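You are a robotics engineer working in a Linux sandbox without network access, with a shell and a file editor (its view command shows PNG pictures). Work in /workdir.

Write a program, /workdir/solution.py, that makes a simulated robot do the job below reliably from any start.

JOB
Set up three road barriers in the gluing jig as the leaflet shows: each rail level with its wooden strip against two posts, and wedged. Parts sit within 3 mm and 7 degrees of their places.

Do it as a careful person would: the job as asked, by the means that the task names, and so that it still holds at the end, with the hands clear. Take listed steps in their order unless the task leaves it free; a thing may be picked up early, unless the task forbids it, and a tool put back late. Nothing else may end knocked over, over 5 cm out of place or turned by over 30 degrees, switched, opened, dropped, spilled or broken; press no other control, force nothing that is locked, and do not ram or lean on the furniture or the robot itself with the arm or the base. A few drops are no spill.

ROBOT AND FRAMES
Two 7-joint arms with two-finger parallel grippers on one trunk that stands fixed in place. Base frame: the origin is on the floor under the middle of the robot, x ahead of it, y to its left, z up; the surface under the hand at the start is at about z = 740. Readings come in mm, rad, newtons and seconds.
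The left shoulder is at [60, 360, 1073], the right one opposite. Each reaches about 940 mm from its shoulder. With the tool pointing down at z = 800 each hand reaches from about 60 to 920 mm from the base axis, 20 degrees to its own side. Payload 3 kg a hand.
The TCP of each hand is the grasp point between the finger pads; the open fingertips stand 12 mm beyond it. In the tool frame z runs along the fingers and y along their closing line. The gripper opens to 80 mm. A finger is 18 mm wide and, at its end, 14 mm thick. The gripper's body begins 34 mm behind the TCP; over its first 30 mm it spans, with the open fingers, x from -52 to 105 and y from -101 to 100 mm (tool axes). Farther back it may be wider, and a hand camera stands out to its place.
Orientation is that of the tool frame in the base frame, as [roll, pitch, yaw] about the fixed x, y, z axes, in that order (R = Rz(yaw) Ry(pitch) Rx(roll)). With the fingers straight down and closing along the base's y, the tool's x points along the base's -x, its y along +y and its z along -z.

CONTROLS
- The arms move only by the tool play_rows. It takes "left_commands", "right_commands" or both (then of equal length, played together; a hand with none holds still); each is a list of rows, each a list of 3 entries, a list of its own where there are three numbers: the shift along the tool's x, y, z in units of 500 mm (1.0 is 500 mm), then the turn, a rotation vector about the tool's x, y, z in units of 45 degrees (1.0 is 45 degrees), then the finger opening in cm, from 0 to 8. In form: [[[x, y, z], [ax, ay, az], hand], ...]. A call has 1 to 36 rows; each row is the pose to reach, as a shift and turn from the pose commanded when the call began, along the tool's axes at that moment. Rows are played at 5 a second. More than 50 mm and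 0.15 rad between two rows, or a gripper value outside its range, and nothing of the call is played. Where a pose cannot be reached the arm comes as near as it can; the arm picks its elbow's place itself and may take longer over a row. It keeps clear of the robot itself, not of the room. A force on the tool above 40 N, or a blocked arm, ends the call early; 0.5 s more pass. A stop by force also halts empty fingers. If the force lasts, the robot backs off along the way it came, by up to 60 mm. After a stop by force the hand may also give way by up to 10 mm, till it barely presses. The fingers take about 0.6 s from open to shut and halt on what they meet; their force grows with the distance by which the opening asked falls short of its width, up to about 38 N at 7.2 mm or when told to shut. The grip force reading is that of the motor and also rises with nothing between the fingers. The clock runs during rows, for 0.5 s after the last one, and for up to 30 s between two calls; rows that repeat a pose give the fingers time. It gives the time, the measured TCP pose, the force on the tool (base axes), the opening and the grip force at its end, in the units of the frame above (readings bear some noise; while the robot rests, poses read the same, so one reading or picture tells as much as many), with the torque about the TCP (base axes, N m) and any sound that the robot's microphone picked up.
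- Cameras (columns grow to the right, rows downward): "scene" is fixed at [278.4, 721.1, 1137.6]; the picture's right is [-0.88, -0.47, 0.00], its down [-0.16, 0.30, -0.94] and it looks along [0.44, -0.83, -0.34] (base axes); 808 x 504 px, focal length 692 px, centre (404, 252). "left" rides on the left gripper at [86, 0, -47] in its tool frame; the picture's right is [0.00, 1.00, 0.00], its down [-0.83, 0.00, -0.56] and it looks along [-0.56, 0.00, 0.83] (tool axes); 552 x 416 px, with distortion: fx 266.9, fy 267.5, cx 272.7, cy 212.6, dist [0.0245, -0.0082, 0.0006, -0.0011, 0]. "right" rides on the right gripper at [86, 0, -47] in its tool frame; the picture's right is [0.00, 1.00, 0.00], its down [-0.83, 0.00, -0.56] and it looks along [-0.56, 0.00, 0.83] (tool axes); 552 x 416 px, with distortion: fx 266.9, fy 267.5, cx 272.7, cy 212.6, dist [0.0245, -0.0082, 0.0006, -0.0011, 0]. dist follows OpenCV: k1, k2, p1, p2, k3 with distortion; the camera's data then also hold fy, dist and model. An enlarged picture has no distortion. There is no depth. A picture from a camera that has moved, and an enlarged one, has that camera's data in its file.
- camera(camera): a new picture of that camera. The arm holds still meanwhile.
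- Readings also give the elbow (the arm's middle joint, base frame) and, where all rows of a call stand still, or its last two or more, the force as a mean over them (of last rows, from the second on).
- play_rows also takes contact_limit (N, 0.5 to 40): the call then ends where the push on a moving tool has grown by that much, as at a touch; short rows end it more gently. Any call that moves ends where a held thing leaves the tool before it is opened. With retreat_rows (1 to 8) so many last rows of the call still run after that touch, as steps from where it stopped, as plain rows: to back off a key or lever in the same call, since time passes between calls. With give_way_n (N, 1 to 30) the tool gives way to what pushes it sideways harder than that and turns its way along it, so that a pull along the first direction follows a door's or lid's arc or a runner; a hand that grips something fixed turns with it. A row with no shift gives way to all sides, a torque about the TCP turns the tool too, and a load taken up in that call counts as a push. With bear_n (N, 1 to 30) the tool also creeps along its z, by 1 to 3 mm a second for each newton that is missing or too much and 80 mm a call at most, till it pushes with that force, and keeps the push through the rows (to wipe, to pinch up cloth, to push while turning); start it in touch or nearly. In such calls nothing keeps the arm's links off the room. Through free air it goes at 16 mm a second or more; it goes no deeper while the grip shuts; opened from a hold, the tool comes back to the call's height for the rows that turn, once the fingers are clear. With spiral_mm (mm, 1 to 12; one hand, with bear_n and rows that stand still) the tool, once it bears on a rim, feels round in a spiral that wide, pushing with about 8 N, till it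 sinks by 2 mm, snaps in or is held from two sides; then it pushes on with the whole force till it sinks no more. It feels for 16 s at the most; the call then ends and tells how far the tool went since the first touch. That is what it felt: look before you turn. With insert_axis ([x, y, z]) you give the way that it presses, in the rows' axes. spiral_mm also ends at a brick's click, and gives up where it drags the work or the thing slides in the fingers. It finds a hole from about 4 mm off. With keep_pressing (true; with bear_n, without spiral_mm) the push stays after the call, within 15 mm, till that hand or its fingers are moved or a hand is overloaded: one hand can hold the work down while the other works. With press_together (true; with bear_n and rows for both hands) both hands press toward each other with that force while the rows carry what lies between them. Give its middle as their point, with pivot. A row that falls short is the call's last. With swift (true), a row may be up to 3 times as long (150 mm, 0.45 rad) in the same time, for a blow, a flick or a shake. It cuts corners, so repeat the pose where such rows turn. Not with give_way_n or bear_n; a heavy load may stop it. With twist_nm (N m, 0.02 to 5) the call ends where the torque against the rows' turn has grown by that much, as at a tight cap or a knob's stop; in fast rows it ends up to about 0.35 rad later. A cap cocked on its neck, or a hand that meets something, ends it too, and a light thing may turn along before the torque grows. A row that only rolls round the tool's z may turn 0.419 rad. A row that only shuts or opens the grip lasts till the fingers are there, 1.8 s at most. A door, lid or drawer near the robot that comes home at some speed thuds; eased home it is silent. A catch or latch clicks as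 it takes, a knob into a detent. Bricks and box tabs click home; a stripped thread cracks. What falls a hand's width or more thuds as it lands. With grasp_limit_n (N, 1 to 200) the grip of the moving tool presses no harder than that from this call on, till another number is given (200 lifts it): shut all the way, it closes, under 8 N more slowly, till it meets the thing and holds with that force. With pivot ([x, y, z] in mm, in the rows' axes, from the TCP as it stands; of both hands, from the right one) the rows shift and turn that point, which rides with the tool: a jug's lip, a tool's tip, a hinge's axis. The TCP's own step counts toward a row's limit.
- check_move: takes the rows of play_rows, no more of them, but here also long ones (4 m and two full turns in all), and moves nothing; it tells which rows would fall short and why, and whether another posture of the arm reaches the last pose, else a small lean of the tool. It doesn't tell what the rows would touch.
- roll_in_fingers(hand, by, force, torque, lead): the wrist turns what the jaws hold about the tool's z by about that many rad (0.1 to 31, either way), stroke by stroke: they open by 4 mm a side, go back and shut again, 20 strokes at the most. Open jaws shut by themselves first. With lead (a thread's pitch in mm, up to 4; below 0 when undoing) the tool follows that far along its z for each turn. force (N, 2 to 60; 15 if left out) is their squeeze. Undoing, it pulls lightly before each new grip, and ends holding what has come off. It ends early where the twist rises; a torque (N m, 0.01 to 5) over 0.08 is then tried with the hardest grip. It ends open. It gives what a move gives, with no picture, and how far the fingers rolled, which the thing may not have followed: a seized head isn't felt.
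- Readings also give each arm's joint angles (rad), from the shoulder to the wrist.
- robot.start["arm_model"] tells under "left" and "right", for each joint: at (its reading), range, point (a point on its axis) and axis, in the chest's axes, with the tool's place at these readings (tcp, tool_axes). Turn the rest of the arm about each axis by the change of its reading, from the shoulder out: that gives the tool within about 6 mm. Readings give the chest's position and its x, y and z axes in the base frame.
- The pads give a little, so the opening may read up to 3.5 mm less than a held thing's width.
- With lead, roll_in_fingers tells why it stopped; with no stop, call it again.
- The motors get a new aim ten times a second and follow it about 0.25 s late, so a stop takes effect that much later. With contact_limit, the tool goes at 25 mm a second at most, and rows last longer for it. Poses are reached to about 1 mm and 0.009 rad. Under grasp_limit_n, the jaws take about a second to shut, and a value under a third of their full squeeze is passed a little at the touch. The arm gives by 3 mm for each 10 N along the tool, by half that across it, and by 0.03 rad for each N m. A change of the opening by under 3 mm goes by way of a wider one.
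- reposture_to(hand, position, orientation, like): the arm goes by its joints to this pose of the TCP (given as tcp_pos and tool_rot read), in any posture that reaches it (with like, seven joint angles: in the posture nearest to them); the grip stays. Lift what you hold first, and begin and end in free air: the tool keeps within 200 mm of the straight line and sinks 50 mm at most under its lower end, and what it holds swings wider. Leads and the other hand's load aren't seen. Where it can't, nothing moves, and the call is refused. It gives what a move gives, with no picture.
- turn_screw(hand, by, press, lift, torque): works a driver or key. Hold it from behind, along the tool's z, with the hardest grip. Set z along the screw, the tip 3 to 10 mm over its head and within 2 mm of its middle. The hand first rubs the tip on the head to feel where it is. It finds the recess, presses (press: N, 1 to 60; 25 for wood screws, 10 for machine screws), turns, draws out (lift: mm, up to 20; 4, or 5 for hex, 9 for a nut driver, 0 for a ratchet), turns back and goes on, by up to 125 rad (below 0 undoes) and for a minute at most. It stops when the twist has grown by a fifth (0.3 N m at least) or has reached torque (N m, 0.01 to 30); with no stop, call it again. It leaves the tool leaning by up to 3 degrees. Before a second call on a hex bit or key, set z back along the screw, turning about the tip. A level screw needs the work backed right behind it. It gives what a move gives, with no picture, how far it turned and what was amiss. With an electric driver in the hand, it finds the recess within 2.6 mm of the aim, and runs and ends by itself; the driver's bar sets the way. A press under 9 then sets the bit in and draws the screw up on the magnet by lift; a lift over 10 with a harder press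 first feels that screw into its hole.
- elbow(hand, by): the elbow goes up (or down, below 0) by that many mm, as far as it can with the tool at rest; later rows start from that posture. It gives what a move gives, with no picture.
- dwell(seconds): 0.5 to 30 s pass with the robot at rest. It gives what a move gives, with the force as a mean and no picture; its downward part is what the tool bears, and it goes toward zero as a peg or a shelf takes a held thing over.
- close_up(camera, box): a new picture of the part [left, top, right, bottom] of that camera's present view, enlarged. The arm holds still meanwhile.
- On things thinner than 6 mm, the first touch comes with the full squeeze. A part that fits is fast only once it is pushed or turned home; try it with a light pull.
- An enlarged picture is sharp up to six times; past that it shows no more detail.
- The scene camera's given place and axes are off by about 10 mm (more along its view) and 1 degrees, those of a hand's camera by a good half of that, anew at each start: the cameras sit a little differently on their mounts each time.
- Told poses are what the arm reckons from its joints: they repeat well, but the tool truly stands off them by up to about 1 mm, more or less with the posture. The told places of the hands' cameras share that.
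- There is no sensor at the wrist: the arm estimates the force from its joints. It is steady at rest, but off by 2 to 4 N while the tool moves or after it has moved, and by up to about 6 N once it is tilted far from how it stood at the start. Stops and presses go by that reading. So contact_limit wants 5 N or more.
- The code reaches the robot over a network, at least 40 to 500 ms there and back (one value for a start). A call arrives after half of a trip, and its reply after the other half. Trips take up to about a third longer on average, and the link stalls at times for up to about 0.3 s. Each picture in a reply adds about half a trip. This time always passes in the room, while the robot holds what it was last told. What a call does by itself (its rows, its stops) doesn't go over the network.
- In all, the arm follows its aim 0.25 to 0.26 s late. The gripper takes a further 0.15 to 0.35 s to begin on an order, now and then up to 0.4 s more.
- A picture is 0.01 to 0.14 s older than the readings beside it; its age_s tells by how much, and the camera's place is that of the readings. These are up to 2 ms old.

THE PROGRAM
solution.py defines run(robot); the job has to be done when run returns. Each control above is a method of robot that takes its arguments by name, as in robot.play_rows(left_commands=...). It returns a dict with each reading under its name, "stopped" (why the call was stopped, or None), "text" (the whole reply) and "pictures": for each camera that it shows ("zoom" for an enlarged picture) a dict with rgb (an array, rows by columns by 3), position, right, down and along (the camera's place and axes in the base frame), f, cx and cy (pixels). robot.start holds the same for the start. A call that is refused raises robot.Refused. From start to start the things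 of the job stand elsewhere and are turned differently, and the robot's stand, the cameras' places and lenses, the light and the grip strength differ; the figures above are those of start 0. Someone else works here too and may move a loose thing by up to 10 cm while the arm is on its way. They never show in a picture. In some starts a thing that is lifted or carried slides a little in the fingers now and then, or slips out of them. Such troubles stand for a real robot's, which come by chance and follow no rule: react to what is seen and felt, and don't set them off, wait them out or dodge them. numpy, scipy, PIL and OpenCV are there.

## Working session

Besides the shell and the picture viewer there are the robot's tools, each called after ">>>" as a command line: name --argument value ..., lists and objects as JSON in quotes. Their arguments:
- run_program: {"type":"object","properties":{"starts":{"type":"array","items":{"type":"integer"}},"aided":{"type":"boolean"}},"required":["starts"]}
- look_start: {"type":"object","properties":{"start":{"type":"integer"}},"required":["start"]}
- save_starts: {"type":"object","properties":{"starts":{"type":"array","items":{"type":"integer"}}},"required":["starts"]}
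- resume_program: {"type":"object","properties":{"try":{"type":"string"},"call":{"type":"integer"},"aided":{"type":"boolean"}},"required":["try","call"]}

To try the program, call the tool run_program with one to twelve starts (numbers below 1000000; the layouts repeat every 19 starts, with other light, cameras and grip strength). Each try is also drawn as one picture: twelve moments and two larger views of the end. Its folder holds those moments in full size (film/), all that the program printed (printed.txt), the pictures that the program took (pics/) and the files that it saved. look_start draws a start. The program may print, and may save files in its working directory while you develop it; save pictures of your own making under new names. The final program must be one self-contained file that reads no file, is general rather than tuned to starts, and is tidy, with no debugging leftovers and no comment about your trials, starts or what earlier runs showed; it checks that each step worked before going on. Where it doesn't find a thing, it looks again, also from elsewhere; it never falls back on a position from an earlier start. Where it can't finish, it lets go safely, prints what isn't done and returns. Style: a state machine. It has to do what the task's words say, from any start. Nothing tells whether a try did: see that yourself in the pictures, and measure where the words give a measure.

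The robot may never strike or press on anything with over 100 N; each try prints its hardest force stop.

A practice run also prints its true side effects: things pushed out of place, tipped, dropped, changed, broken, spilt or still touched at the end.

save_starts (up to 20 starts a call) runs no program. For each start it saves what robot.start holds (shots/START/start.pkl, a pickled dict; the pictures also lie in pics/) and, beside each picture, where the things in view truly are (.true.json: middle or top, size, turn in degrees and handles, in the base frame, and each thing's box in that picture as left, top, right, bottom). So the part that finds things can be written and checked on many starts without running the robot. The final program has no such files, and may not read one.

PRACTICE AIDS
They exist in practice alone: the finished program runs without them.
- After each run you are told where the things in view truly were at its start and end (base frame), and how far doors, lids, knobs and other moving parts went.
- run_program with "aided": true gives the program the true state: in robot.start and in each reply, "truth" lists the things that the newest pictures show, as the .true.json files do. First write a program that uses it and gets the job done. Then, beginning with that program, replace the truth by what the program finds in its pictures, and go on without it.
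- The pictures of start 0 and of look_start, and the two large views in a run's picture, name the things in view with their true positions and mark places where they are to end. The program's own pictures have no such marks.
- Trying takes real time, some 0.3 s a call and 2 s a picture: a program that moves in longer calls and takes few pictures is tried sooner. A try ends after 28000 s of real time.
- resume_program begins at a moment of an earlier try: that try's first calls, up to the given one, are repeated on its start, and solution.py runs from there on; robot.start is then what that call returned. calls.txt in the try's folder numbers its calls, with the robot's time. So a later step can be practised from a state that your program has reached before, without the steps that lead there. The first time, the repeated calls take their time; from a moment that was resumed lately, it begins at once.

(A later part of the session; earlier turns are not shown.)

```bash
cd /workdir; cat src/f_bench.py
```

```text
# ---------------------------------------------------------------- what is known of the bench

NEEDED = {"post": 6, "rail": 3, "wedge": 3}
PLATES = {"post board": BOARD_TOP, "rail board": BOARD_TOP, "jig": JIG_TOP}
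SURE, LIKELY = 0.68, 0.5
UPRIGHT, ANY_YAW = np.eye(3), range(-42, 318, 6)
LYING = {"post": [about(EY, 103.5), about(EX, 112)],
         "rail": [about(EY, 90), about(EY, -90)],
         "wedge": [about(EY, 90), about(EY, -84), about(EX, 90), about(EX, -90)]}


def tilt(frame):
    return np.degrees(np.arccos(np.clip(frame[2, 2], -1, 1)))


def leaning(angles, directions):
    return [about(about(EZ, direction) @ EX, angle) for angle in angles for direction in directions]


def unclear(part, merit, views):
    """Whether a doubt is left: also which way round a wedge is, or how high a rail lies that is not level."""
    if part.kind == "wedge":
        side_on = any(abs(unit(view.eye - part.middle) @ part.frame[:3, 1]) > 0.2 for view in views)
        return merit < SURE or tilt(part.frame) > 3 or not side_on
    return merit < SURE or part.kind == "rail" and np.abs(part.frame[2, :3]).max() < 0.9999 and len(views) < 2


class Bench:
    """The fixtures, the parts and the cloths, as last seen."""

    def __init__(self):
        self.table, self.wall = 740.0, -560.0
        self.fixtures, self.parts, self.cloth = {}, [], np.zeros((0, 3))
        self.cloth_give, self.failures = 6.0, []

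    @property
    def jig(self):
        return self.fixtures["jig"]

    def things(self, *without):
        return [thing for thing in list(self.fixtures.values()) + self.parts if thing not in without]

    def goal(self, place):
        return self.jig.frame @ PLACES[place][1]

    def place_of(self, part):
        """The place in the jig in which a part sits well, if any."""
        return next((place for place, (kind, _) in enumerate(PLACES)
                     if kind == part.kind and sits_at(part, self.goal(place))), None)

    def loose(self):
        return [part for part in self.parts if self.place_of(part) is None]

    def empty_places(self):
        return sorted(set(range(len(PLACES))) - {self.place_of(part) for part in self.parts})

    def next_place(self):
        """The next place to fill in the leaflet's order: posts, then rails, then wedges; far ones first."""
        empty = self.empty_places()
        return max((place for place in empty if PLACES[place][0] == PLACES[empty[0]][0]),
                   key=lambda place: self.goal(place)[0, 3] - place)

    def missing(self):
        known = [part.kind for part in self.parts if not part.doubtful]
        return [kind for kind, count in NEEDED.items() if known.count(kind) < count]

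    def covering(self, place):
        """The parts in the jig that have to come out before a place can be filled, the topmost last."""
        kind, frame = PLACES[place]
        seated = {self.place_of(part): part for part in self.parts}
        return [seated[later] for later in range(place, len(PLACES))
                if later in seated and PLACES[later][0] != kind and abs(PLACES[later][1][0, 3] - frame[0, 3]) < 55]

    def slide(self, fixture, frame):
        """Notes that a fixture has moved over the table, with the parts that it bears."""
        frame = pose(about(EZ, heading(frame[:, 0])), (*frame[:2, 3], fixture.frame[2, 3]))
        for part in self.parts:
            if (np.abs(carry(inverse(fixture.frame), part.middle)) < fixture.shape.high)[:2].all():
                part.frame, part.views = frame @ inverse(fixture.frame) @ part.frame, []
        fixture.frame = frame

    def floor(self, points):
        """The points brought down to the table or board under them."""
        points = np.array(points, float)
        points[:, 2] = self.table
        for name, top in PLATES.items():
            if name in self.fixtures:
                board = self.fixtures[name]
                over = (np.abs(carry(inverse(board.frame), points)) < board.shape.high)[:, :2].all(1)
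                points[over, 2] = self.table + top
        return points

    def seats(self, kind):
        """The poses that holders give to a part of this kind."""
        frames = [self.goal(place) for place in range(len(PLACES)) if PLACES[place][0] == kind]
        for name, held, frame in HOLDERS:
            if held == kind and name in self.fixtures:
                frames.append(self.fixtures[name].frame @ frame)
        if kind == "rail":
            frames += [frame @ pose(about(EZ, 180)) for frame in frames]
        return [Thing(kind, frame) for frame in frames]

    def could_be(self, thing, views, without=None):
        """Whether a thing could truly be there: on the bench, not inside another, and no mere shadow."""
        if thing.kind == "rail" and not any(shows_face(thing, view) for view in views):
            return False
        skin = thing.skin[::3]
        return -4 < thing.bottom - self.table < 75 and not any(
            (other.gaps(skin) < (0.5 if other.kind in NEEDED or other.kind == "sample" else -2.5)).mean() > 0.25
            for other in self.things(without)
            if np.linalg.norm(other.middle - thing.middle) < other.shape.radius + thing.shape.radius)

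    def find_fixture(self, name, views, centre, reach, angles, slack):
        """Searches the level of a point, around it, for a fixture; gives the best match and its merit."""
        guesses, spots = [], grid(centre, (*reach, 0), slack * 1.5)
        others = self.things(self.fixtures.get(name))
        for other in others:
            free = np.linalg.norm((spots - other.middle)[:, :2], axis=1) > 195
            if name in PLATES and other.kind in PLATES and free.any():
                spots = spots[free]
        for some in np.array_split(angles, (len(angles) + 14) // 15):
            for rough in sweep(name, views, yaws([UPRIGHT], some), spots, slack, True, 3):
                near = grid(np.r_[rough.middle[:2], centre[2]], (slack * 2, slack * 2, 0), slack / 2)
                guesses += sweep(name, views, yaws([rough.frame[:3, :3]], range(-6, 7, 2)), near, slack / 2, True, 1)
        for guess in guesses:
            guess.frame[2, 3] = centre[2]
        best = best_fit(guesses, views, (slack, 3, 1.5), FLAT, others)
        guesses = [best[0].at(best[0].frame @ pose(about(EZ, turn))) for turn in (90, 180, 270) if name in PLATES]
        return better(best, *(best_fit([guess], views, (8, 5, 3, 1.5), FLAT, others) for guess in guesses))

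    def track(self, view):
        """Finds anew each fixture that a view should show and does not."""
        for name, thing in self.fixtures.items():
            if view.open_to(thing.skin[::40]).mean() > 0.75 and view.scale(thing.middle) > 0.55:
                merit = best_fit([thing], [view], (2, 1.5), FLAT, self.things(thing))[1]
                if merit < 0.53:
                    angles = heading(thing.frame[:, 0]) + np.arange(-36, 37, 6)
                    centre = np.r_[thing.middle[:2], thing.frame[2, 3]]
                    found, new_merit = self.find_fixture(name, [view], centre, (130, 130), angles, 5)
                    if new_merit > max(0.45, merit + 0.1):
                        self.slide(thing, found.frame)

    def match_jig(self, view, others=()):
        """The jig as a close view shows it near its known place, and its merit."""
        jig, others = self.jig, self.parts + list(others)
        seen, merit = best_fit([jig], [view], (3, 1.5, 0.8), STEADY, others)
        if merit < SURE:
            guesses = sweep("jig", [view], yaws([jig.frame[:3, :3]], (-2, 0, 2)), grid(jig.middle, (18, 18, 0), 1.2), 1)
            guesses[2:] = [seen.at(shift(*way * axis) @ seen.frame) for axis in (EX, EY, EZ) for way in (-3, 3)]
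            seen, merit = best_fit([seen] + guesses, [view], (4, 2.5, 1.2, 0.8), STEADY, others)
            seen, merit = better((seen, merit), best_fit([seen], [view], (5, 3, 2, 1, 0.8), STEADY, others))
        return seen, merit

    def find_wall(self, views):
        """Finds the foot of the wall at the bench's right end; till then it is taken to stand by the shoulder."""
        ys = np.arange(self.jig.middle[1] - 470, -1000, -2.0)
        ground = np.dstack(np.meshgrid(self.jig.middle[0] + np.arange(-250, 250, 5.0), ys, [self.table]))
        shares = np.zeros(len(ys) - 6)
        for view in views:
            tone = view.read(view.tone, ground).mean(2)
            clear = view.open_to(ground[6:].reshape(-1, 3)).reshape(len(shares), -1)
            shares = np.maximum(shares, (clear * ramp(tone[6:] - tone[:-6], 6, 16)).sum(1) / (clear.sum(1) + 20))
        if shares.max() > 0.45:
            self.wall = ys[shares.argmax()]

    def map_cloth(self, views):
        """Finds the top of the cloths: within their outline in all views, the height at which the views agree best."""
        ground = np.dstack(np.meshgrid(np.arange(300, 1100, 2.5), np.arange(-720, 720, 2.5), [self.table]))
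        ballots = []
        for view in views:
            cloth = cv2.morphologyEx((view.colours["cloth"] > 127).astype(np.uint8), cv2.MORPH_OPEN, np.ones((3, 3)))
            cloth = cv2.dilate(cv2.morphologyEx(cloth, cv2.MORPH_CLOSE, np.ones((11, 11))), np.ones((3, 3)))
            ballot = np.where(cloth > 0, 1, np.where(view.outline(self.parts) > 0, 0, -2)).astype(np.float32)
            ballot[view.outline(view.blockers, 8) > 0] = ballot[[0, -1]] = ballot[:, [0, -1]] = 0
            ballots.append(ballot)
        heights, standing, agreement = np.arange(5, 150, 5), True, []
        for height in heights:
            votes = [view.read(ballot, ground + height * EZ) for view, ballot in zip(views, ballots)]
            standing = standing & (sum(votes) >= 2)
            shades = []
            for view, vote in zip(views, votes):
                shade = view.read(view.tone, ground + height * EZ).sum(2)
                shade = (shade - cv2.blur(shade, (7, 7))) * (vote != 0)
                shades.append(shade / np.sqrt(cv2.blur(shade ** 2, (7, 7)) + 16))
            pairs = cv2.GaussianBlur(sum(shades) ** 2 - sum(shade ** 2 for shade in shades), (0, 0), 4)
            agreement.append(np.where(standing, pairs, -np.inf))
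        ground[..., 2] += cv2.medianBlur(heights[np.argmax(agreement, axis=0)].astype(np.uint8), 7)
        covered = cv2.morphologyEx(np.isfinite(agreement[0]).astype(np.uint8), cv2.MORPH_OPEN, np.ones((7, 7)))
        self.cloth = ground[::2, ::2][covered[::2, ::2] > 0]

    def blobs(self, view, colour):
        """Patches of a colour that nothing known accounts for, each as points on the bench, largest first."""
        alike_in_colour = {colour, "paper"} | ({"red"} if colour == "dark" else set())
        known = [thing for thing in self.things() if alike_in_colour & set(thing.shape.materials)]
        cloth = cv2.morphologyEx((view.colours["cloth"] > 127).astype(np.uint8), cv2.MORPH_OPEN, np.ones((7, 7)))
        taken = view.outline(known, 3) | view.outline(view.blockers, 6) | cv2.dilate(cloth, np.ones((5, 5)))
        mask = ((view.colours[colour] > 190) & (taken == 0)).astype(np.uint8)
        count, labels = cv2.connectedComponents(cv2.dilate(mask, np.ones((5, 5))))
        found = []
        for label in range(1, count):
            points = view.ground(np.argwhere((labels == label) & (mask > 0))[:, ::-1],
                                 self.table + (28 if colour == "red" else 12))
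            middle = points.mean(0)
            area = len(points) / view.scale(middle) ** 2
            if 60 < area < 9000 and 260 < middle[0] < 980 and abs(middle[1]) < 680:
                found.append((area, points))
        return [points for _, points in sorted(found, key=lambda pair: -pair[0])]

    def recognise(self, kind, views, patch, without=None, thorough=False):
        """The part of this kind that best explains a patch, and its merit; likely poses are tried first."""
        others, centre = self.things(without), patch.mean(0)
        if kind == "rail":
            run = heading(np.linalg.eigh(np.cov(patch[:, :2].T))[1][:, 1])
            axes = about(EZ, run).T
            spare = np.clip((230 - np.ptp(patch @ axes[0])) / 2, 25, 90)
            spots = grid(centre, (spare, 22, 0), 2.0, axes)
            angles = [run + side + nudge for side in (-90, 90) for nudge in (-3, -1.5, 0, 1.5, 3)]
            rounds = [yaws([UPRIGHT] + LYING[kind], angles),
                      yaws([about(EY, roll) for roll in (-65, -35, 35, 65)], angles)]
        else:
            spots = grid(centre, (36, 36, 0), 3.0)
            angles = range(0, 360, 12)
            upright = yaws([UPRIGHT], angles[:15] if kind == "post" else angles)
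            rounds = [upright, yaws(LYING[kind], angles), yaws(leaning((14,), range(0, 360, 60)), angles)]
            if thorough:
                rounds.append(yaws(leaning(range(35, 180, 24), range(0, 360, 30)), angles[::2]))
        spots, best = self.floor(spots), (None, 0.0)
        for turns in [None] + rounds:
            if turns is None:
                guesses = [seat for seat in self.seats(kind) if seat.gaps(patch[::5]).min() < 15]
            else:
                guesses = sweep(kind, views, turns, spots, 1.8, True, 5)
            for guess in guesses:
                found = self.refit(guess, views, (1.5, 1, 0.6) if turns is None else (4, 2, 1, 0.6), others)
                if found[1] > best[1] and self.could_be(found[0], views, without):
                    best = found
            if best[1] > SURE:
                break
        return self.either_way(best, views, others)

    def update(self, part, view):
        """Brings a known part up to date by a new view, or forgets it; tells whether it is still there."""
        others, views = self.things(part), [view]
        if judge(part, views, others)[1] < 0.3:
            return True
        seen, merit = best_fit([part], views, (3, 1.5, 0.8), SLIDING, others)
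        one_view_will_do = part.kind == "post"
        if one_view_will_do or not part.settled or merit < 0.4 or miss(part.kind, seen.frame, part.frame)[0] > 3:
            seen, merit = self.refit(part, views, (3, 1.5, 0.8), others)
            if merit < SURE:
                seen, merit = better((seen, merit), self.recognise(part.kind, views, part.skin, part))
            if merit < LIKELY - 0.1:
                self.parts.remove(part)
                return False
            if part.views and not one_view_will_do and miss(part.kind, seen.frame, part.frame)[0] < 15:
                more = part.views[-2:] + views
                both = self.either_way(better(*(self.refit(guess, more, (3, 1.5, 0.8), others)
                                                for guess in (part, seen))), more, others)[0]
                placed, placed_merit = best_fit([both], views, (1.5, 0.8), SLIDING, others)
                if placed_merit > merit - 0.15:
                    seen, views = placed, more
            changed = part.doubtful or max(miss(part.kind, seen.frame, part.frame)) > 6
            part.doubtful = changed and unclear(seen, merit, views)
            part.views = views
        part.frame = seen.frame
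        return True

    def find_in(self, seat, views, others):
        """The part that the views show in or on a seat, and its merit; a close call goes to the seat."""
        found = [best_fit([seat], views, (1.5, 1, 0.6), SLIDING, others)]
        for perch in [np.eye(4)] + (PERCHES[seat.kind] if found[0][1] > 0.1 else []):
            found.append(best_fit([seat.at(seat.frame @ perch)], views, (2, 1, 0.6), STEADY / 10, others))
        return better(*((part, merit + 0.06 * sits_at(part, seat.frame)) for part, merit in found))

    def refit(self, guess, views, reaches, others):
        """Fits a part freely and, where it nearly rests flat, resting flat; gives the better with its merit."""
        free, merit = best_fit([guess], views, reaches, FREE, others)
        found = [(free, merit - 0.08)]
        ups = [twin[2, :3] for rest in [UPRIGHT] + LYING[guess.kind] for twin in alike(guess.kind, pose(rest))]
        up = max((free.frame[:3, :3] @ up for up in ups), key=lambda up: up[2])
        if up[2] > (0.8 if guess.kind == "rail" else 0.98):
            flat = free.at(turned(free.frame, spin(unit(cross(up, EZ)) * np.arccos(min(up[2], 1))), free.middle))
            ray, seats = flat.middle - views[-1].eye, self.seats(guess.kind)
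            on_edge = guess.kind == "rail" and abs(flat.frame[2, 2]) > 0.5
            levels = {round(seat.bottom - self.table, 1) for seat in seats} | {0.0, BOARD_TOP, JIG_TOP}
            for level in levels:
                drop = flat.bottom - self.table - level
                low = flat.at(shift(*ray * drop / max(-ray[2], 10)) @ flat.frame)
                seated = any(np.linalg.norm((seat.middle - low.middle) * (1, 1, 5)) < 5 for seat in seats)
                borne = abs(self.floor([low.middle])[0, 2] - low.bottom) < 1 and not on_edge
                if abs(drop) < 14 and (seated or borne):
                    low, low_merit = best_fit([low], views, (1.5, 0.8), FLAT, others)
                    if seated or not any((other.gaps(low.skin[::7]) < -2).mean() > 0.02 for other in others):
                        found.append((low, low_merit + 0.04))
        return better(*found)

    def either_way(self, found, views, others):
        """A wedge looks much the same after half a turn about its length; gives the likelier of the two."""
        def worth(finding):
            merits = [best_fit(finding[:1], [view], (2.5, 1.2, 0.6), SLIDING, others)[1] for view in views]
            return np.mean(merits) - 0.02 * min(tilt(finding[0].frame), 5)

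        part = found[0]
        if part is None or part.kind != "wedge":
            return found
        return max(found, self.refit(part.at(part.frame @ WEDGE_FLIP), views, (2, 1, 0.6), others), key=worth)
```

```bash
cd /workdir; cat src/g_plan.py src/d_arms.py
```

```text
# ---------------------------------------------------------------- grips and plans

PAD_MIDDLE, FINGERTIP = 3.5, 12.2
HOVER = 65.0
# Nothing is slid nearer to the robot than this.
NEAR_EDGE = 340.0
# High enough to clear the bench even when the part has sagged in the fingers.
CARRY_HEIGHTS = {"post": 92.0, "rail": 150.0, "wedge": 98.0, "jig": 0.0}
# Out of the other hand's way, with the camera toward the jig.
PARKS = {"left": camera_station((310, 590, 1090), -55, 44), "right": camera_station((345, -460, 1070), 50, 44)}
BERTHS = {hand: Thing("berth", PARKS[hand], BERTH) for hand in HANDS}
# Here the upper arm stands upright, so that it can turn back without the elbow swinging out.
UNTWIST_AT = {hand: tool_pose((590, 300 * SIDE[hand], 1060), -30 * SIDE[hand]) for hand in HANDS}

# A leaning post rights itself; a wedge stands surest when let go toward its slanted face.
WAYS_TO_REST = {"post": [[UPRIGHT], leaning([15], range(0, 360, 90)), leaning([30], range(0, 360, 90)), LYING["post"]],
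                "rail": [LYING["rail"], [UPRIGHT]],
                "wedge": [[about(EY, -0.7)], LYING["wedge"]]}

# frame: the tool in the part's frame; take: the same before the pads have squared the part up;
# firm: good enough to set the part into the jig.
Grip = namedtuple("Grip", "frame take width cost firm")
# goal: the part's next pose; place: its place in the jig, or None on the table; taker: the other hand's grip;
# sliding: the part is not lifted but slid under the fingertips.
Plan = namedtuple("Plan", "cost part hand grip opening goal place taker sliding", defaults=(None, False))


def grips(closing, approach, pad, tilts, width, cost, firm):
    """Grips with the pads' middle at a point of the part, tilted about the closing line."""
    found = []
    for angle, y in itertools.product(tilts, (closing, -closing)):
        z = about(closing, angle) @ approach
        frame = pose(np.array([cross(y, z), y, z]).T, np.array(pad) - PAD_MIDDLE * z)
        found.append(Grip(frame, frame, width, cost, firm))
    return found


def post_grips():
    tilts = [0] + [side * angle for angle in (10, 20, 30, 38, 47, 60, 75, 90, 105) for side in (-1, 1)]
    found = [grips(EX, -EZ, (0, 0, z), tilts, 22.5, cost, True) for z, cost in ((26, 1), (30, 0), (35, 4), (39, 12))]
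    found += [grips(EY, -EZ, (x, 0, z), tilts, 11.3, 15, False) for x in (-10, 10) for z in (24, 32)]
    found += [grips(axis, -EZ, side * 6 * cross(axis, EZ) + 3 * EZ, range(-180, 180, 15), 39.0, 20, False)
              for axis in (EX, EY) for side in (-1, 1)]
    found += [grips(EZ, approach, 18.6 * EZ - 4 * approach, (-20, 0, 20), 37.2, 25, False)
              for approach in (EX, EY, -EX, -EY)]
    return sum(found, [])


def wedge_grips():
    across = about(EY, -3) @ EX
    found = [grips(EY, -EZ, (-7, 0, z), range(-30, 31, 10), 24.0, cost, True)
             for z, cost in ((45, 0), (49, 1), (53, 8))]
    for z, cost in ((46, 2), (36, 2), (24, 6), (10, 10)):
        middle = np.array([-4.2 - z / 19, 0, z])
        found += [grips(EY, -EZ, middle + x * EX, range(-180, 180, 10), 24.0, cost + 0.7 * abs(x), False)
                  for x in (0, -5.5, 5.5)]
        found += [grips(across, cross(EY, across), middle + y * EY, range(-180, 180, 15), 9.0 + z / 9.5,
                        cost + 12 + abs(y) / 2, False) for y in (0, -11, 11)]
    for side in (-1, 1):
        found.append(grips(EY, -side * across, (10.8 * side - 6.5, 0, 44), (-10, 0, 10), 24.0, 25, False))
        found += [grips(EZ, -side * axis, side * off * axis + (-4.5, 0, 26), (-15, 0, 15), 52.0, 25, False)
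                  for axis, off in ((EX, 6), (EX, 9), (EY, 8))]
    return sum(found, [])


def rail_grips():
    """Across the thickness to set it in; by the fingertips across the width to lift it where it lies flat."""
    found = [grips(EX, -up * EZ, (0, side * y, up * z), range(-30, 31, 10), 6.6, cost, True)
             for y in (0, 22, 34, 45) for side in {y > 0 and -1 or 1, 1} for up in (-1, 1)
             for z, cost in ((1.5, 0), (6.5, 8))]
    for y, side, roll, (depth, cost) in itertools.product((-98, -75, -55, -38, -20, 20, 38, 55, 75, 98), (-1, 1),
                                                          range(-12, 13, 6), ((1.5, 10), (4.0, 4), (7.0, 0))):
        closing, approach = about(EY, roll) @ EZ, side * about(EY, roll) @ EX
        pad = (-1.3, y, 0) + (depth + PAD_MIDDLE - FINGERTIP) * approach
        found.append(grips(closing, approach, pad, [0], 21.0, cost + abs(roll) + abs(y) / 8, False))
    # The camera should see the rail's nearer end.
    return [grip._replace(cost=grip.cost + 12 * (grip.frame[1, 3] * grip.frame[1, 0] < 25)) for grip in sum(found, [])]


def jig_grips():
    """Across the sides of a wedge's socket."""
    return sum((grips(EY, -EZ, (x + WEDGE_X - 7.4, 0, JIG_TOP + 13), range(-20, 21, 10), 33.8, abs(x - 25) / 5, True)
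                for x in ROWS), [])


GRIPS = {"post": post_grips(), "rail": rail_grips(), "wedge": wedge_grips(), "jig": jig_grips()}


def backed(tool, distance=HOVER):
    return tool @ shift(z=-distance)


def meeting_pose(hand, lean, height):
    """Where a hand holds a rail out for the other one."""
    return tool_pose((470, 35 * SIDE[hand], height), -90 * SIDE[hand], (0, lean, 0))


class Space:
    """Everything that one hand must keep clear of, as points."""

    def __init__(self, bench, chain, extra, without=()):
        points = np.vstack([thing.skin for thing in bench.things(*without) + extra])
        slack = np.r_[np.zeros(len(points)), np.full(len(bench.cloth), bench.cloth_give)]
        points = np.vstack([points, bench.cloth])
        order = np.argsort(points[:, 2])
        self.points, self.slack = points[order], slack[order]
        self.heights, self.table, self.wall, self.chain = self.points[:, 2].copy(), bench.table, bench.wall, chain
        self.tree = cKDTree(np.vstack([self.points[::7], [(0, 0, 0)]]))

    def gap(self, thing):
        """The room around a thing, up to 20 mm."""
        corners = carry(thing.frame, thing.shape.corners)
        low, high = corners.min(0) - 20, corners.max(0) + 20
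        first = np.searchsorted(self.heights, low[2])
        x, y = self.points[first:, :2].T
        near = first + np.flatnonzero((x > low[0]) & (x < high[0]) & (y > low[1]) & (y < high[1]))
        gap = min(20.0, corners[:, 2].min() - self.table, low[1] - self.wall)
        return min(gap, (thing.gaps(self.points[near]) + self.slack[near]).min()) if len(near) else gap

    def finger_gap(self, tool, opening):
        return min(self.gap(Thing("finger", tool @ pose(about(EZ, turn)) @ shift(y=opening / 2), FINGER))
                   for turn in (0, 180))

    def body_gap(self, tool):
        return self.gap(Thing("gripper", tool, GRIPPER))

    def strain(self, tools):
        """For each tool pose, how awkward it is for the arm; infinite where it is out of reach."""
        tools = np.asarray(tools).reshape(-1, 4, 4)
        strain, down = np.full(len(tools), np.inf), tools[:, 2, 2] < -0.35
        if down.any():
            joints, reached = self.chain.solve(tools[down])
            forearm = self.chain.forearm(joints)
            reached &= forearm[..., 1].min(1) > self.wall + ELBOW_RADIUS + 10
            reached &= np.minimum(self.tree.query(forearm, distance_upper_bound=80)[0],
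                                  forearm[..., 2] - self.table).min(1) > 70
            strain[down] = np.where(reached, 30 * np.maximum(0.95 - joints[:, 3], 0) + 0.6 * joints[:, 6] ** 2
                                    + 6 * np.arccos(np.clip(-tools[down, 2, 2], -1, 1)), np.inf)
        return strain

    def crowding(self, tool, width, spares):
        """How tight it is around the gripper at a pose (infinite if it won't go), and the best opening."""
        body = self.body_gap(tool)
        options = [(np.inf, width)]
        for spare in spares if body > 1.5 else ():
            gap = self.finger_gap(tool, width + 2 * spare)
            if gap > 0.25:
                options.append((1.5 * max(10 - body, 0) + 4 * max(3 - gap, 0) + max(5 - spare, 0), width + 2 * spare))
                if gap > 3:
                    break
        return min(options)

    def open_above(self, tool, lift):
        """Whether the open gripper can come to a pose along its fingers, and rise from it."""
        ways = [way for share in (0.5, 1) for way in (backed(tool, share * HOVER), shift(z=share * lift) @ tool)]
        return all(self.body_gap(way) > 5 for way in ways) and self.finger_gap(backed(tool), OPEN) > 3

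    def route(self, start, goal, opening, load=None):
        """A list of poses from start to goal that is in reach and clear; load is a thing in the tool's frame."""
        def room(tool):
            gap = min(self.body_gap(tool), self.finger_gap(tool, opening))
            return min(gap, self.gap(load.at(tool @ load.frame))) if load else gap

        wanted, best = min(11.0, room(start) - 1, max(room(goal) - 1, 1.0)), (min(1.0, room(start) - 1), None)
        for rise, inward in ((None, 0), (0, 0), (60, 0), (60, 1), (150, 0), (150, 1), (-100, 1)):
            stops = [start, goal]
            if rise is not None:
                height = np.clip(max(start[2, 3], goal[2, 3]) + rise, self.table + 100, self.table + 340)
                stops[1:1] = [shift(inward * (520 - end[0, 3]), 0, height - end[2, 3]) @ end for end in stops]
            path = [tool for leg in zip(stops, stops[1:]) for tool in self.chain.between(*leg, 28.0)]
            if np.isfinite(self.strain(path[min(2, len(path) - 1):])).all():
                gap = min(map(room, path))
                if gap >= wanted:
                    return path
                best = max(best, (gap, path), key=lambda pair: pair[0])
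        if best[1] is None:
            raise Trouble("no clear way for the arm")
        return best[1]


class Planner:
    """Finds the ways in which one part can be taken and brought nearer to a place in the jig."""

    def __init__(self, rig, bench, part, without=(), extra=()):
        self.bench, self.part, self.grips = bench, part, GRIPS[part.kind]
        self.firm = [grip for grip in self.grips if grip.firm]
        self.spaces = {hand: Space(bench, rig.chains[hand], [BERTHS[OTHER[hand]], *extra], [part, *without])
                       for hand in HANDS}
        self.known = {}

    def holds(self, hand, frame, choices, taking):
        """The grips with which a hand can take (or leave) the part at a pose: (cost, grip, opening), best first."""
        if not choices:
            return []
        space, tools = self.spaces[hand], frame @ np.array([grip.take if taking else grip.frame for grip in choices])
        lift = CARRY_HEIGHTS[self.part.kind]
        strains = space.strain(np.concatenate([tools, backed(tools), shift(z=lift) @ tools]))
        found = []
        for grip, tool, strain in zip(choices, tools, strains.reshape(3, -1).max(0)):
            if np.isfinite(strain):
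                key = hand, taking, tool.tobytes()
                    self.known[key] = space.crowding(tool, grip.width, (7, 4, 2.2) if taking else (3.2, 1.8))
                    if np.isfinite(self.known[key][0]) and not space.open_above(tool, lift):
                        self.known[key] = np.inf, None
                crowding, opening = self.known[key]
                failed = sum(max(1 - sum(apart(tool, tried)) / 40, 0) for tried in self.bench.failures)
                if np.isfinite(crowding):
                    found.append((grip.cost / 2 + strain + crowding + 25 * failed, grip, opening))
        return sorted(found, key=lambda option: option[0])

    def transfers(self, hand, takes, goal, place, extra):
        """A plan for each way of taking the part with which the hand can also leave it at a goal."""
        leaves = {id(grip): cost for cost, grip, _ in self.holds(hand, goal, [take[1] for take in takes], False)}
        return [Plan(extra + cost + leaves[id(grip)], self.part, hand, grip, opening, goal, place)
                for cost, grip, opening in takes if id(grip) in leaves]

    def seatings(self, place, lean=0):
        """The poses in which the part fills a place, leaning so many degrees over its near edge."""
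        seat = max(alike(self.part.kind, self.bench.goal(place)), key=lambda twin: twin[0, 0])
        return alike(self.part.kind, turned(seat, about(seat[:3, 1], -lean), carry(seat, self.part.shape.low * EX)))

    def reaches(self, place):
        """Whether the arms have a fair choice of ways to hold the part in a place."""
        counts = (len(self.holds(hand, goal, self.firm, False)) for goal in self.seatings(place) for hand in HANDS)
        return any(total > len(self.firm) / 6 for total in itertools.accumulate(counts))

    def direct(self, place, frame=None):
        """One hand takes the part and sets it in; at the end of the arm's reach a post goes in near edge first."""
        frame, plans = self.part.frame if frame is None else frame, []
        for hand in HANDS:
            takes = self.holds(hand, frame, self.firm, True)
            for lean in (0, 4, 7, 10) if self.part.kind == "post" else (0,):
                found = [plan for goal in self.seatings(place, lean)
                         for plan in self.transfers(hand, takes, goal, place, 3 * lean)]
                if found:
                    plans += found
                    break
        return cheapest(plans)

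    def moved_to(self, goal, takes):
        """The best way to bring the part to a pose on the table with one of these grips; takes are by hand."""
        return cheapest(plan for hand in takes for plan in self.transfers(hand, takes[hand], goal, None, 35))

    def handed_over(self, place, frame=None):
        """One hand lifts a flat rail by its edges; the other takes it by its faces and sets it in."""
        if self.part.kind != "rail":
            return None
        frame, plans = self.part.frame if frame is None else frame, []
        for hand in HANDS:
            takes = self.holds(hand, frame, [grip for grip in self.grips if not grip.firm], True)
            for goal in self.seatings(place) if takes else ():
                for more, taker, _ in self.holds(OTHER[hand], goal, self.firm, False)[:12]:
                    plans += itertools.islice(
                        (Plan(30 + cost + more, self.part, hand, grip, opening, goal, place, taker)
                         for cost, grip, opening in takes if self.meeting(hand, grip.frame, taker) is not None), 1)
        return cheapest(plans)

    def meeting(self, hand, hold, taker):
        """The pose in which a hand can offer the rail for the other hand's grip, or None."""
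        between = inverse(hold) @ taker.frame
        if between[0, 3] > -68 or between[0, 0] > 0 or GRIPPER.gaps(carry(between, GRIPPER.skin)).min(1).min() < 4:
            return None
        for height, lean in itertools.product((160, 115), (45, -45)):
            tool = meeting_pose(hand, lean, self.bench.table + height)
            needs = ((hand, tool), (OTHER[hand], tool @ between), (OTHER[hand], tool @ between @ shift(60, 0, -45)))
            if all(np.isfinite(self.spaces[who].strain(frame)[0]) and self.spaces[who].body_gap(frame) > 12
                   for who, frame in needs):
                return tool
        return None

    def table_spots(self):
        """Bare spots of the table that both hands reach, the handiest first."""
        spots = self.bench.floor(grid(np.array([500.0, 20, 0]), (120, 240, 0), 30.0))
        room = self.spaces["left"].tree.query(spots)[0]
        order = np.argsort(np.linalg.norm(spots[:, :2] - (520, 20), axis=1) + 4 * np.maximum(85 - room, 0))
        return [spots[k] for k in order if spots[k, 2] == self.bench.table and room[k] > 40]

    def table_poses(self, turns, spot):
        poses = []
        for turn in turns:
            thing = self.part.at(pose(turn, spot - turn @ self.part.shape.middle))
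            thing = thing.at(shift(z=self.bench.table - thing.bottom) @ thing.frame)
            if self.spaces["left"].tree.query(thing.skin[::5])[0].min() > 22:
                poses.append(thing.frame)
        return poses

    def resting_turns(self):
        """Ways to leave the part on the table, the most useful first."""
        angles = (0, 180, 30, -30, 150, -150, 60, -60, 120, -120, 90, -90)
        return [yaws(turns, angles) for turns in WAYS_TO_REST[self.part.kind]]

    def onto_table(self, takes, rounds, useful=lambda frame: True):
        """The best way to put the part on a bare spot of the table with one of these grips."""
        for turns, spot in itertools.product(rounds, self.table_spots()[:22:7]):
            plans = [self.moved_to(goal, takes) for goal in self.table_poses(turns, spot)]
            for plan in sorted(filter(None, plans), key=lambda plan: plan.cost)[:12]:
                if useful(plan.goal):
                    return plan
        return None

    def all_takes(self, frame, cants=(0,)):
        """For each hand, the ways to take the part at a pose with the closing line so many degrees askew."""
        choices = [grip._replace(take=grip.frame @ pose(about(EX, angle)))
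                   for grip in self.grips for cant in cants for angle in {-cant, cant}]
        most = 10 if tilt(frame) < 25 else 200
        return {hand: self.holds(hand, frame, choices, True)[:most] for hand in HANDS}

    def relayed(self, place):
        """The part goes onto the table first, to be turned, stood up or taken again by the other hand."""
        def useful(frame):
            if self.part.kind == "rail" or tilt(frame) < 5:
                return self.direct(place, frame) or self.handed_over(place, frame)
            if tilt(frame) < 45:
                return tilt(frame) < tilt(self.part.frame) - 25
            return self.onto_table(self.all_takes(frame), self.resting_turns()[:-1])

        return self.onto_table(self.all_takes(self.part.frame), self.resting_turns(), useful)

    def slides(self):
        """The poses to which the part can slide without meeting anything, the roomiest and nearest first."""
        part, points = self.part, self.spaces["left"].points
        points, found = points[part.gaps(points) < 170], []
        least = min(part.gaps(points).min(initial=2), 2) - 1
        for angle in heading(part.frame[:, 1]) + np.arange(0, 360, 45):
            for distance in range(5, 145, 5):
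                slid = part.at(shift(*distance * about(EZ, angle) @ EX) @ part.frame)
                room = slid.gaps(points).min(initial=28)
                if room < least or slid.box[:, 0].min() < NEAR_EDGE:
                    break
                if distance in (15, 35, 70, 105, 140):
                    found.append((distance / 20 - room, slid.frame))
        return [frame for _, frame in sorted(found, key=lambda pair: pair[0])]

    def slid_clear(self, place):
        """A rail that lies too close to something for the fingers is first slid into the open."""
        rail = self.part
        if rail.kind != "rail" or abs(rail.frame[2, 0]) < 0.7:
            return None
        presses = []
        for turn, aside in itertools.product((-90, 90), (0, -3, 3)):
            tool = tool_pose(rail.middle + (rail.shape.high[0] + FINGERTIP) * EZ, heading(rail.frame[:, 1]) + turn)
            frame = inverse(rail.frame) @ tool @ shift(x=aside)
            presses.append(Grip(frame, frame, 36.0, abs(aside), False))
        takes = {hand: self.holds(hand, rail.frame, presses, True) for hand in HANDS}
        roll = np.degrees(np.arctan(rail.frame[2, 2] / rail.frame[2, 0]))
        for goal in self.slides():
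            plan = self.moved_to(goal, takes)
            then = plan and self.handed_over(place, goal @ pose(about(EY, -roll)))
            if then:
                return plan._replace(cost=then.cost + 12, sliding=True)
        return None

    def set_aside(self):
        """The part goes to a bare spot of the table, in whatever way it can."""
        rounds = self.resting_turns() + [yaws([self.part.frame[:3, :3]], range(0, 360, 30))]
        plans = (self.onto_table(self.all_takes(self.part.frame, [cant]), rounds) for cant in (0, 7, 14))
        return next(filter(None, plans), None)


def cheapest(plans):
    return min((plan for plan in plans if plan), key=lambda plan: plan.cost, default=None)


# ---------------------------------------------------------------- arms

HANDS = ("left", "right")
OTHER = {"left": "right", "right": "left"}
SIDE = {"left": 1, "right": -1}
DOWN = np.diag([-1.0, 1.0, -1.0])
OPEN, ELBOW_RADIUS = 80.0, 130.0


class Trouble(Exception):
    """A step did not work out; the state machine looks again and goes on from what it sees."""


def tool_pose(at, yaw=0.0, lean=(0, 0, 0)):
    """Fingers down, turned by yaw, then leant by a level rotation vector (degrees)."""
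    return pose(spin(np.radians(lean)) @ about(EZ, yaw) @ DOWN, at)


def lean_and_yaw(tools):
    """The inverse of tool_pose for a stack of poses."""
    x, z = tools[:, :3, 0], tools[:, :3, 2]
    lean = unit(cross(-EZ, z)) * np.arccos(np.clip(-z[:, 2:], -1, 1))
    level = Rotation.from_rotvec(-lean).apply(np.array(x))
    return np.degrees(lean), np.degrees(np.arctan2(-level[:, 1], -level[:, 0]))


class Chain:
    """The kinematics of one arm with its elbow up."""

    RESERVE = np.array([0.15, 0.15, 0.0, 0.2, 0.2, 0.2, 0.3])
    LEAST_ELBOW_BEND, LEAST_WRIST_BEND = 0.72, -0.4

    def __init__(self, model, chest, side):
        self.side = side
        self.rest = np.array(model["at"])
        self.points = np.array(model["point"]) + chest
        self.axes = unit(np.array(model["axis"]))
        self.tool = pose(np.array(model["tool_axes"]).T, np.array(model["tcp"]) + chest)
        self.low, self.high = np.array(model["range"]).T + [self.RESERVE, -self.RESERVE]
        self.low[3], self.low[5] = self.LEAST_ELBOW_BEND, self.LEAST_WRIST_BEND

    def bearing(self, tools):
        return heading((tools[:, :3, 3] - self.points[0]).T)

    def unwound(self, tools):
        """Lean and yaw, with the yaw taken on the turn that the last joint can make."""
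        lean, yaw = lean_and_yaw(tools)
        middle = self.bearing(tools) + self.side * np.degrees(self.low[6] + self.high[6]) / 2
        return lean, middle + (yaw - middle + 180) % 360 - 180

    def forward(self, joints):
        count = len(joints)
        rot, at = np.tile(np.eye(3), (count, 1, 1)), np.zeros((count, 3))
        points, axes = np.zeros((2, count, 7, 3))
        for k, (point, axis) in enumerate(zip(self.points, self.axes)):
            points[:, k], axes[:, k] = rot @ point + at, rot @ axis
            angle = (joints[:, k] - self.rest[k])[:, None, None]
            skew = cross(np.eye(3), axis)
            rot = rot @ (np.eye(3) + np.sin(angle) * skew + (1 - np.cos(angle)) * (skew @ skew))
            at = points[:, k] - rot @ point
        return rot @ self.tool[:3, :3], rot @ self.tool[:3, 3] + at, points, axes

    def solve(self, tools):
        """For a stack of tool poses: the joint angles, and which poses are well in reach."""
        tools = np.asarray(tools).reshape(-1, 4, 4)
        bearing = self.bearing(tools)
        joints = np.tile([0.0, 0.6, 0.0, 1.8, 0.0, 1.0, 0.0], (len(tools), 1))
        joints[:, 0] = -self.side * np.radians(bearing)
        joints[:, 6] = self.side * np.radians(self.unwound(tools)[1] - bearing)
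        for _ in range(22):
            rot, at, points, axes = self.forward(joints)
            error = np.hstack([(tools[:, :3, 3] - at) / 400,
                               cross(rot.transpose(0, 2, 1), tools[:, :3, :3].transpose(0, 2, 1)).sum(1) / 2])
            jacobian = np.concatenate([cross(axes, at[:, None] - points) / 400, axes], axis=2)
            jacobian[:, 2] = 0
            normal = jacobian @ jacobian.transpose(0, 2, 1) + 1e-3 * np.eye(7)
            step = np.linalg.solve(normal, jacobian @ error[..., None])[..., 0]
            step /= np.maximum(1, np.abs(step).max(1, keepdims=True) / 0.4)
            joints = np.clip(joints + step, self.low, self.high)
        return joints, np.linalg.norm(error, axis=1) < 2e-3

    def forearm(self, joints):
        """Points along the wrist and forearm, for a stack of postures."""
        points = self.forward(np.atleast_2d(joints))[2]
        shares = np.linspace(0, 1, 7)[None, :, None]
        return np.concatenate([points[:, [4]] * (1 - shares) + points[:, [3]] * shares,
                               points[:, [6]]], axis=1)

    def between(self, start, end, step=40.0, turn=7.0):
        """Evenly spaced poses after start, up to end."""
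        lean, yaw = self.unwound(np.array([start, end]))
        swing = np.hypot(yaw[1] - yaw[0], np.linalg.norm(lean[1] - lean[0]))
        count = int(max(apart(start, end)[0] / step, swing / turn)) + 1
        return [tool_pose(*(a + (b - a) * k / count for a, b in ((start[:3, 3], end[:3, 3]), yaw, lean)))
                for k in range(1, count + 1)]
```

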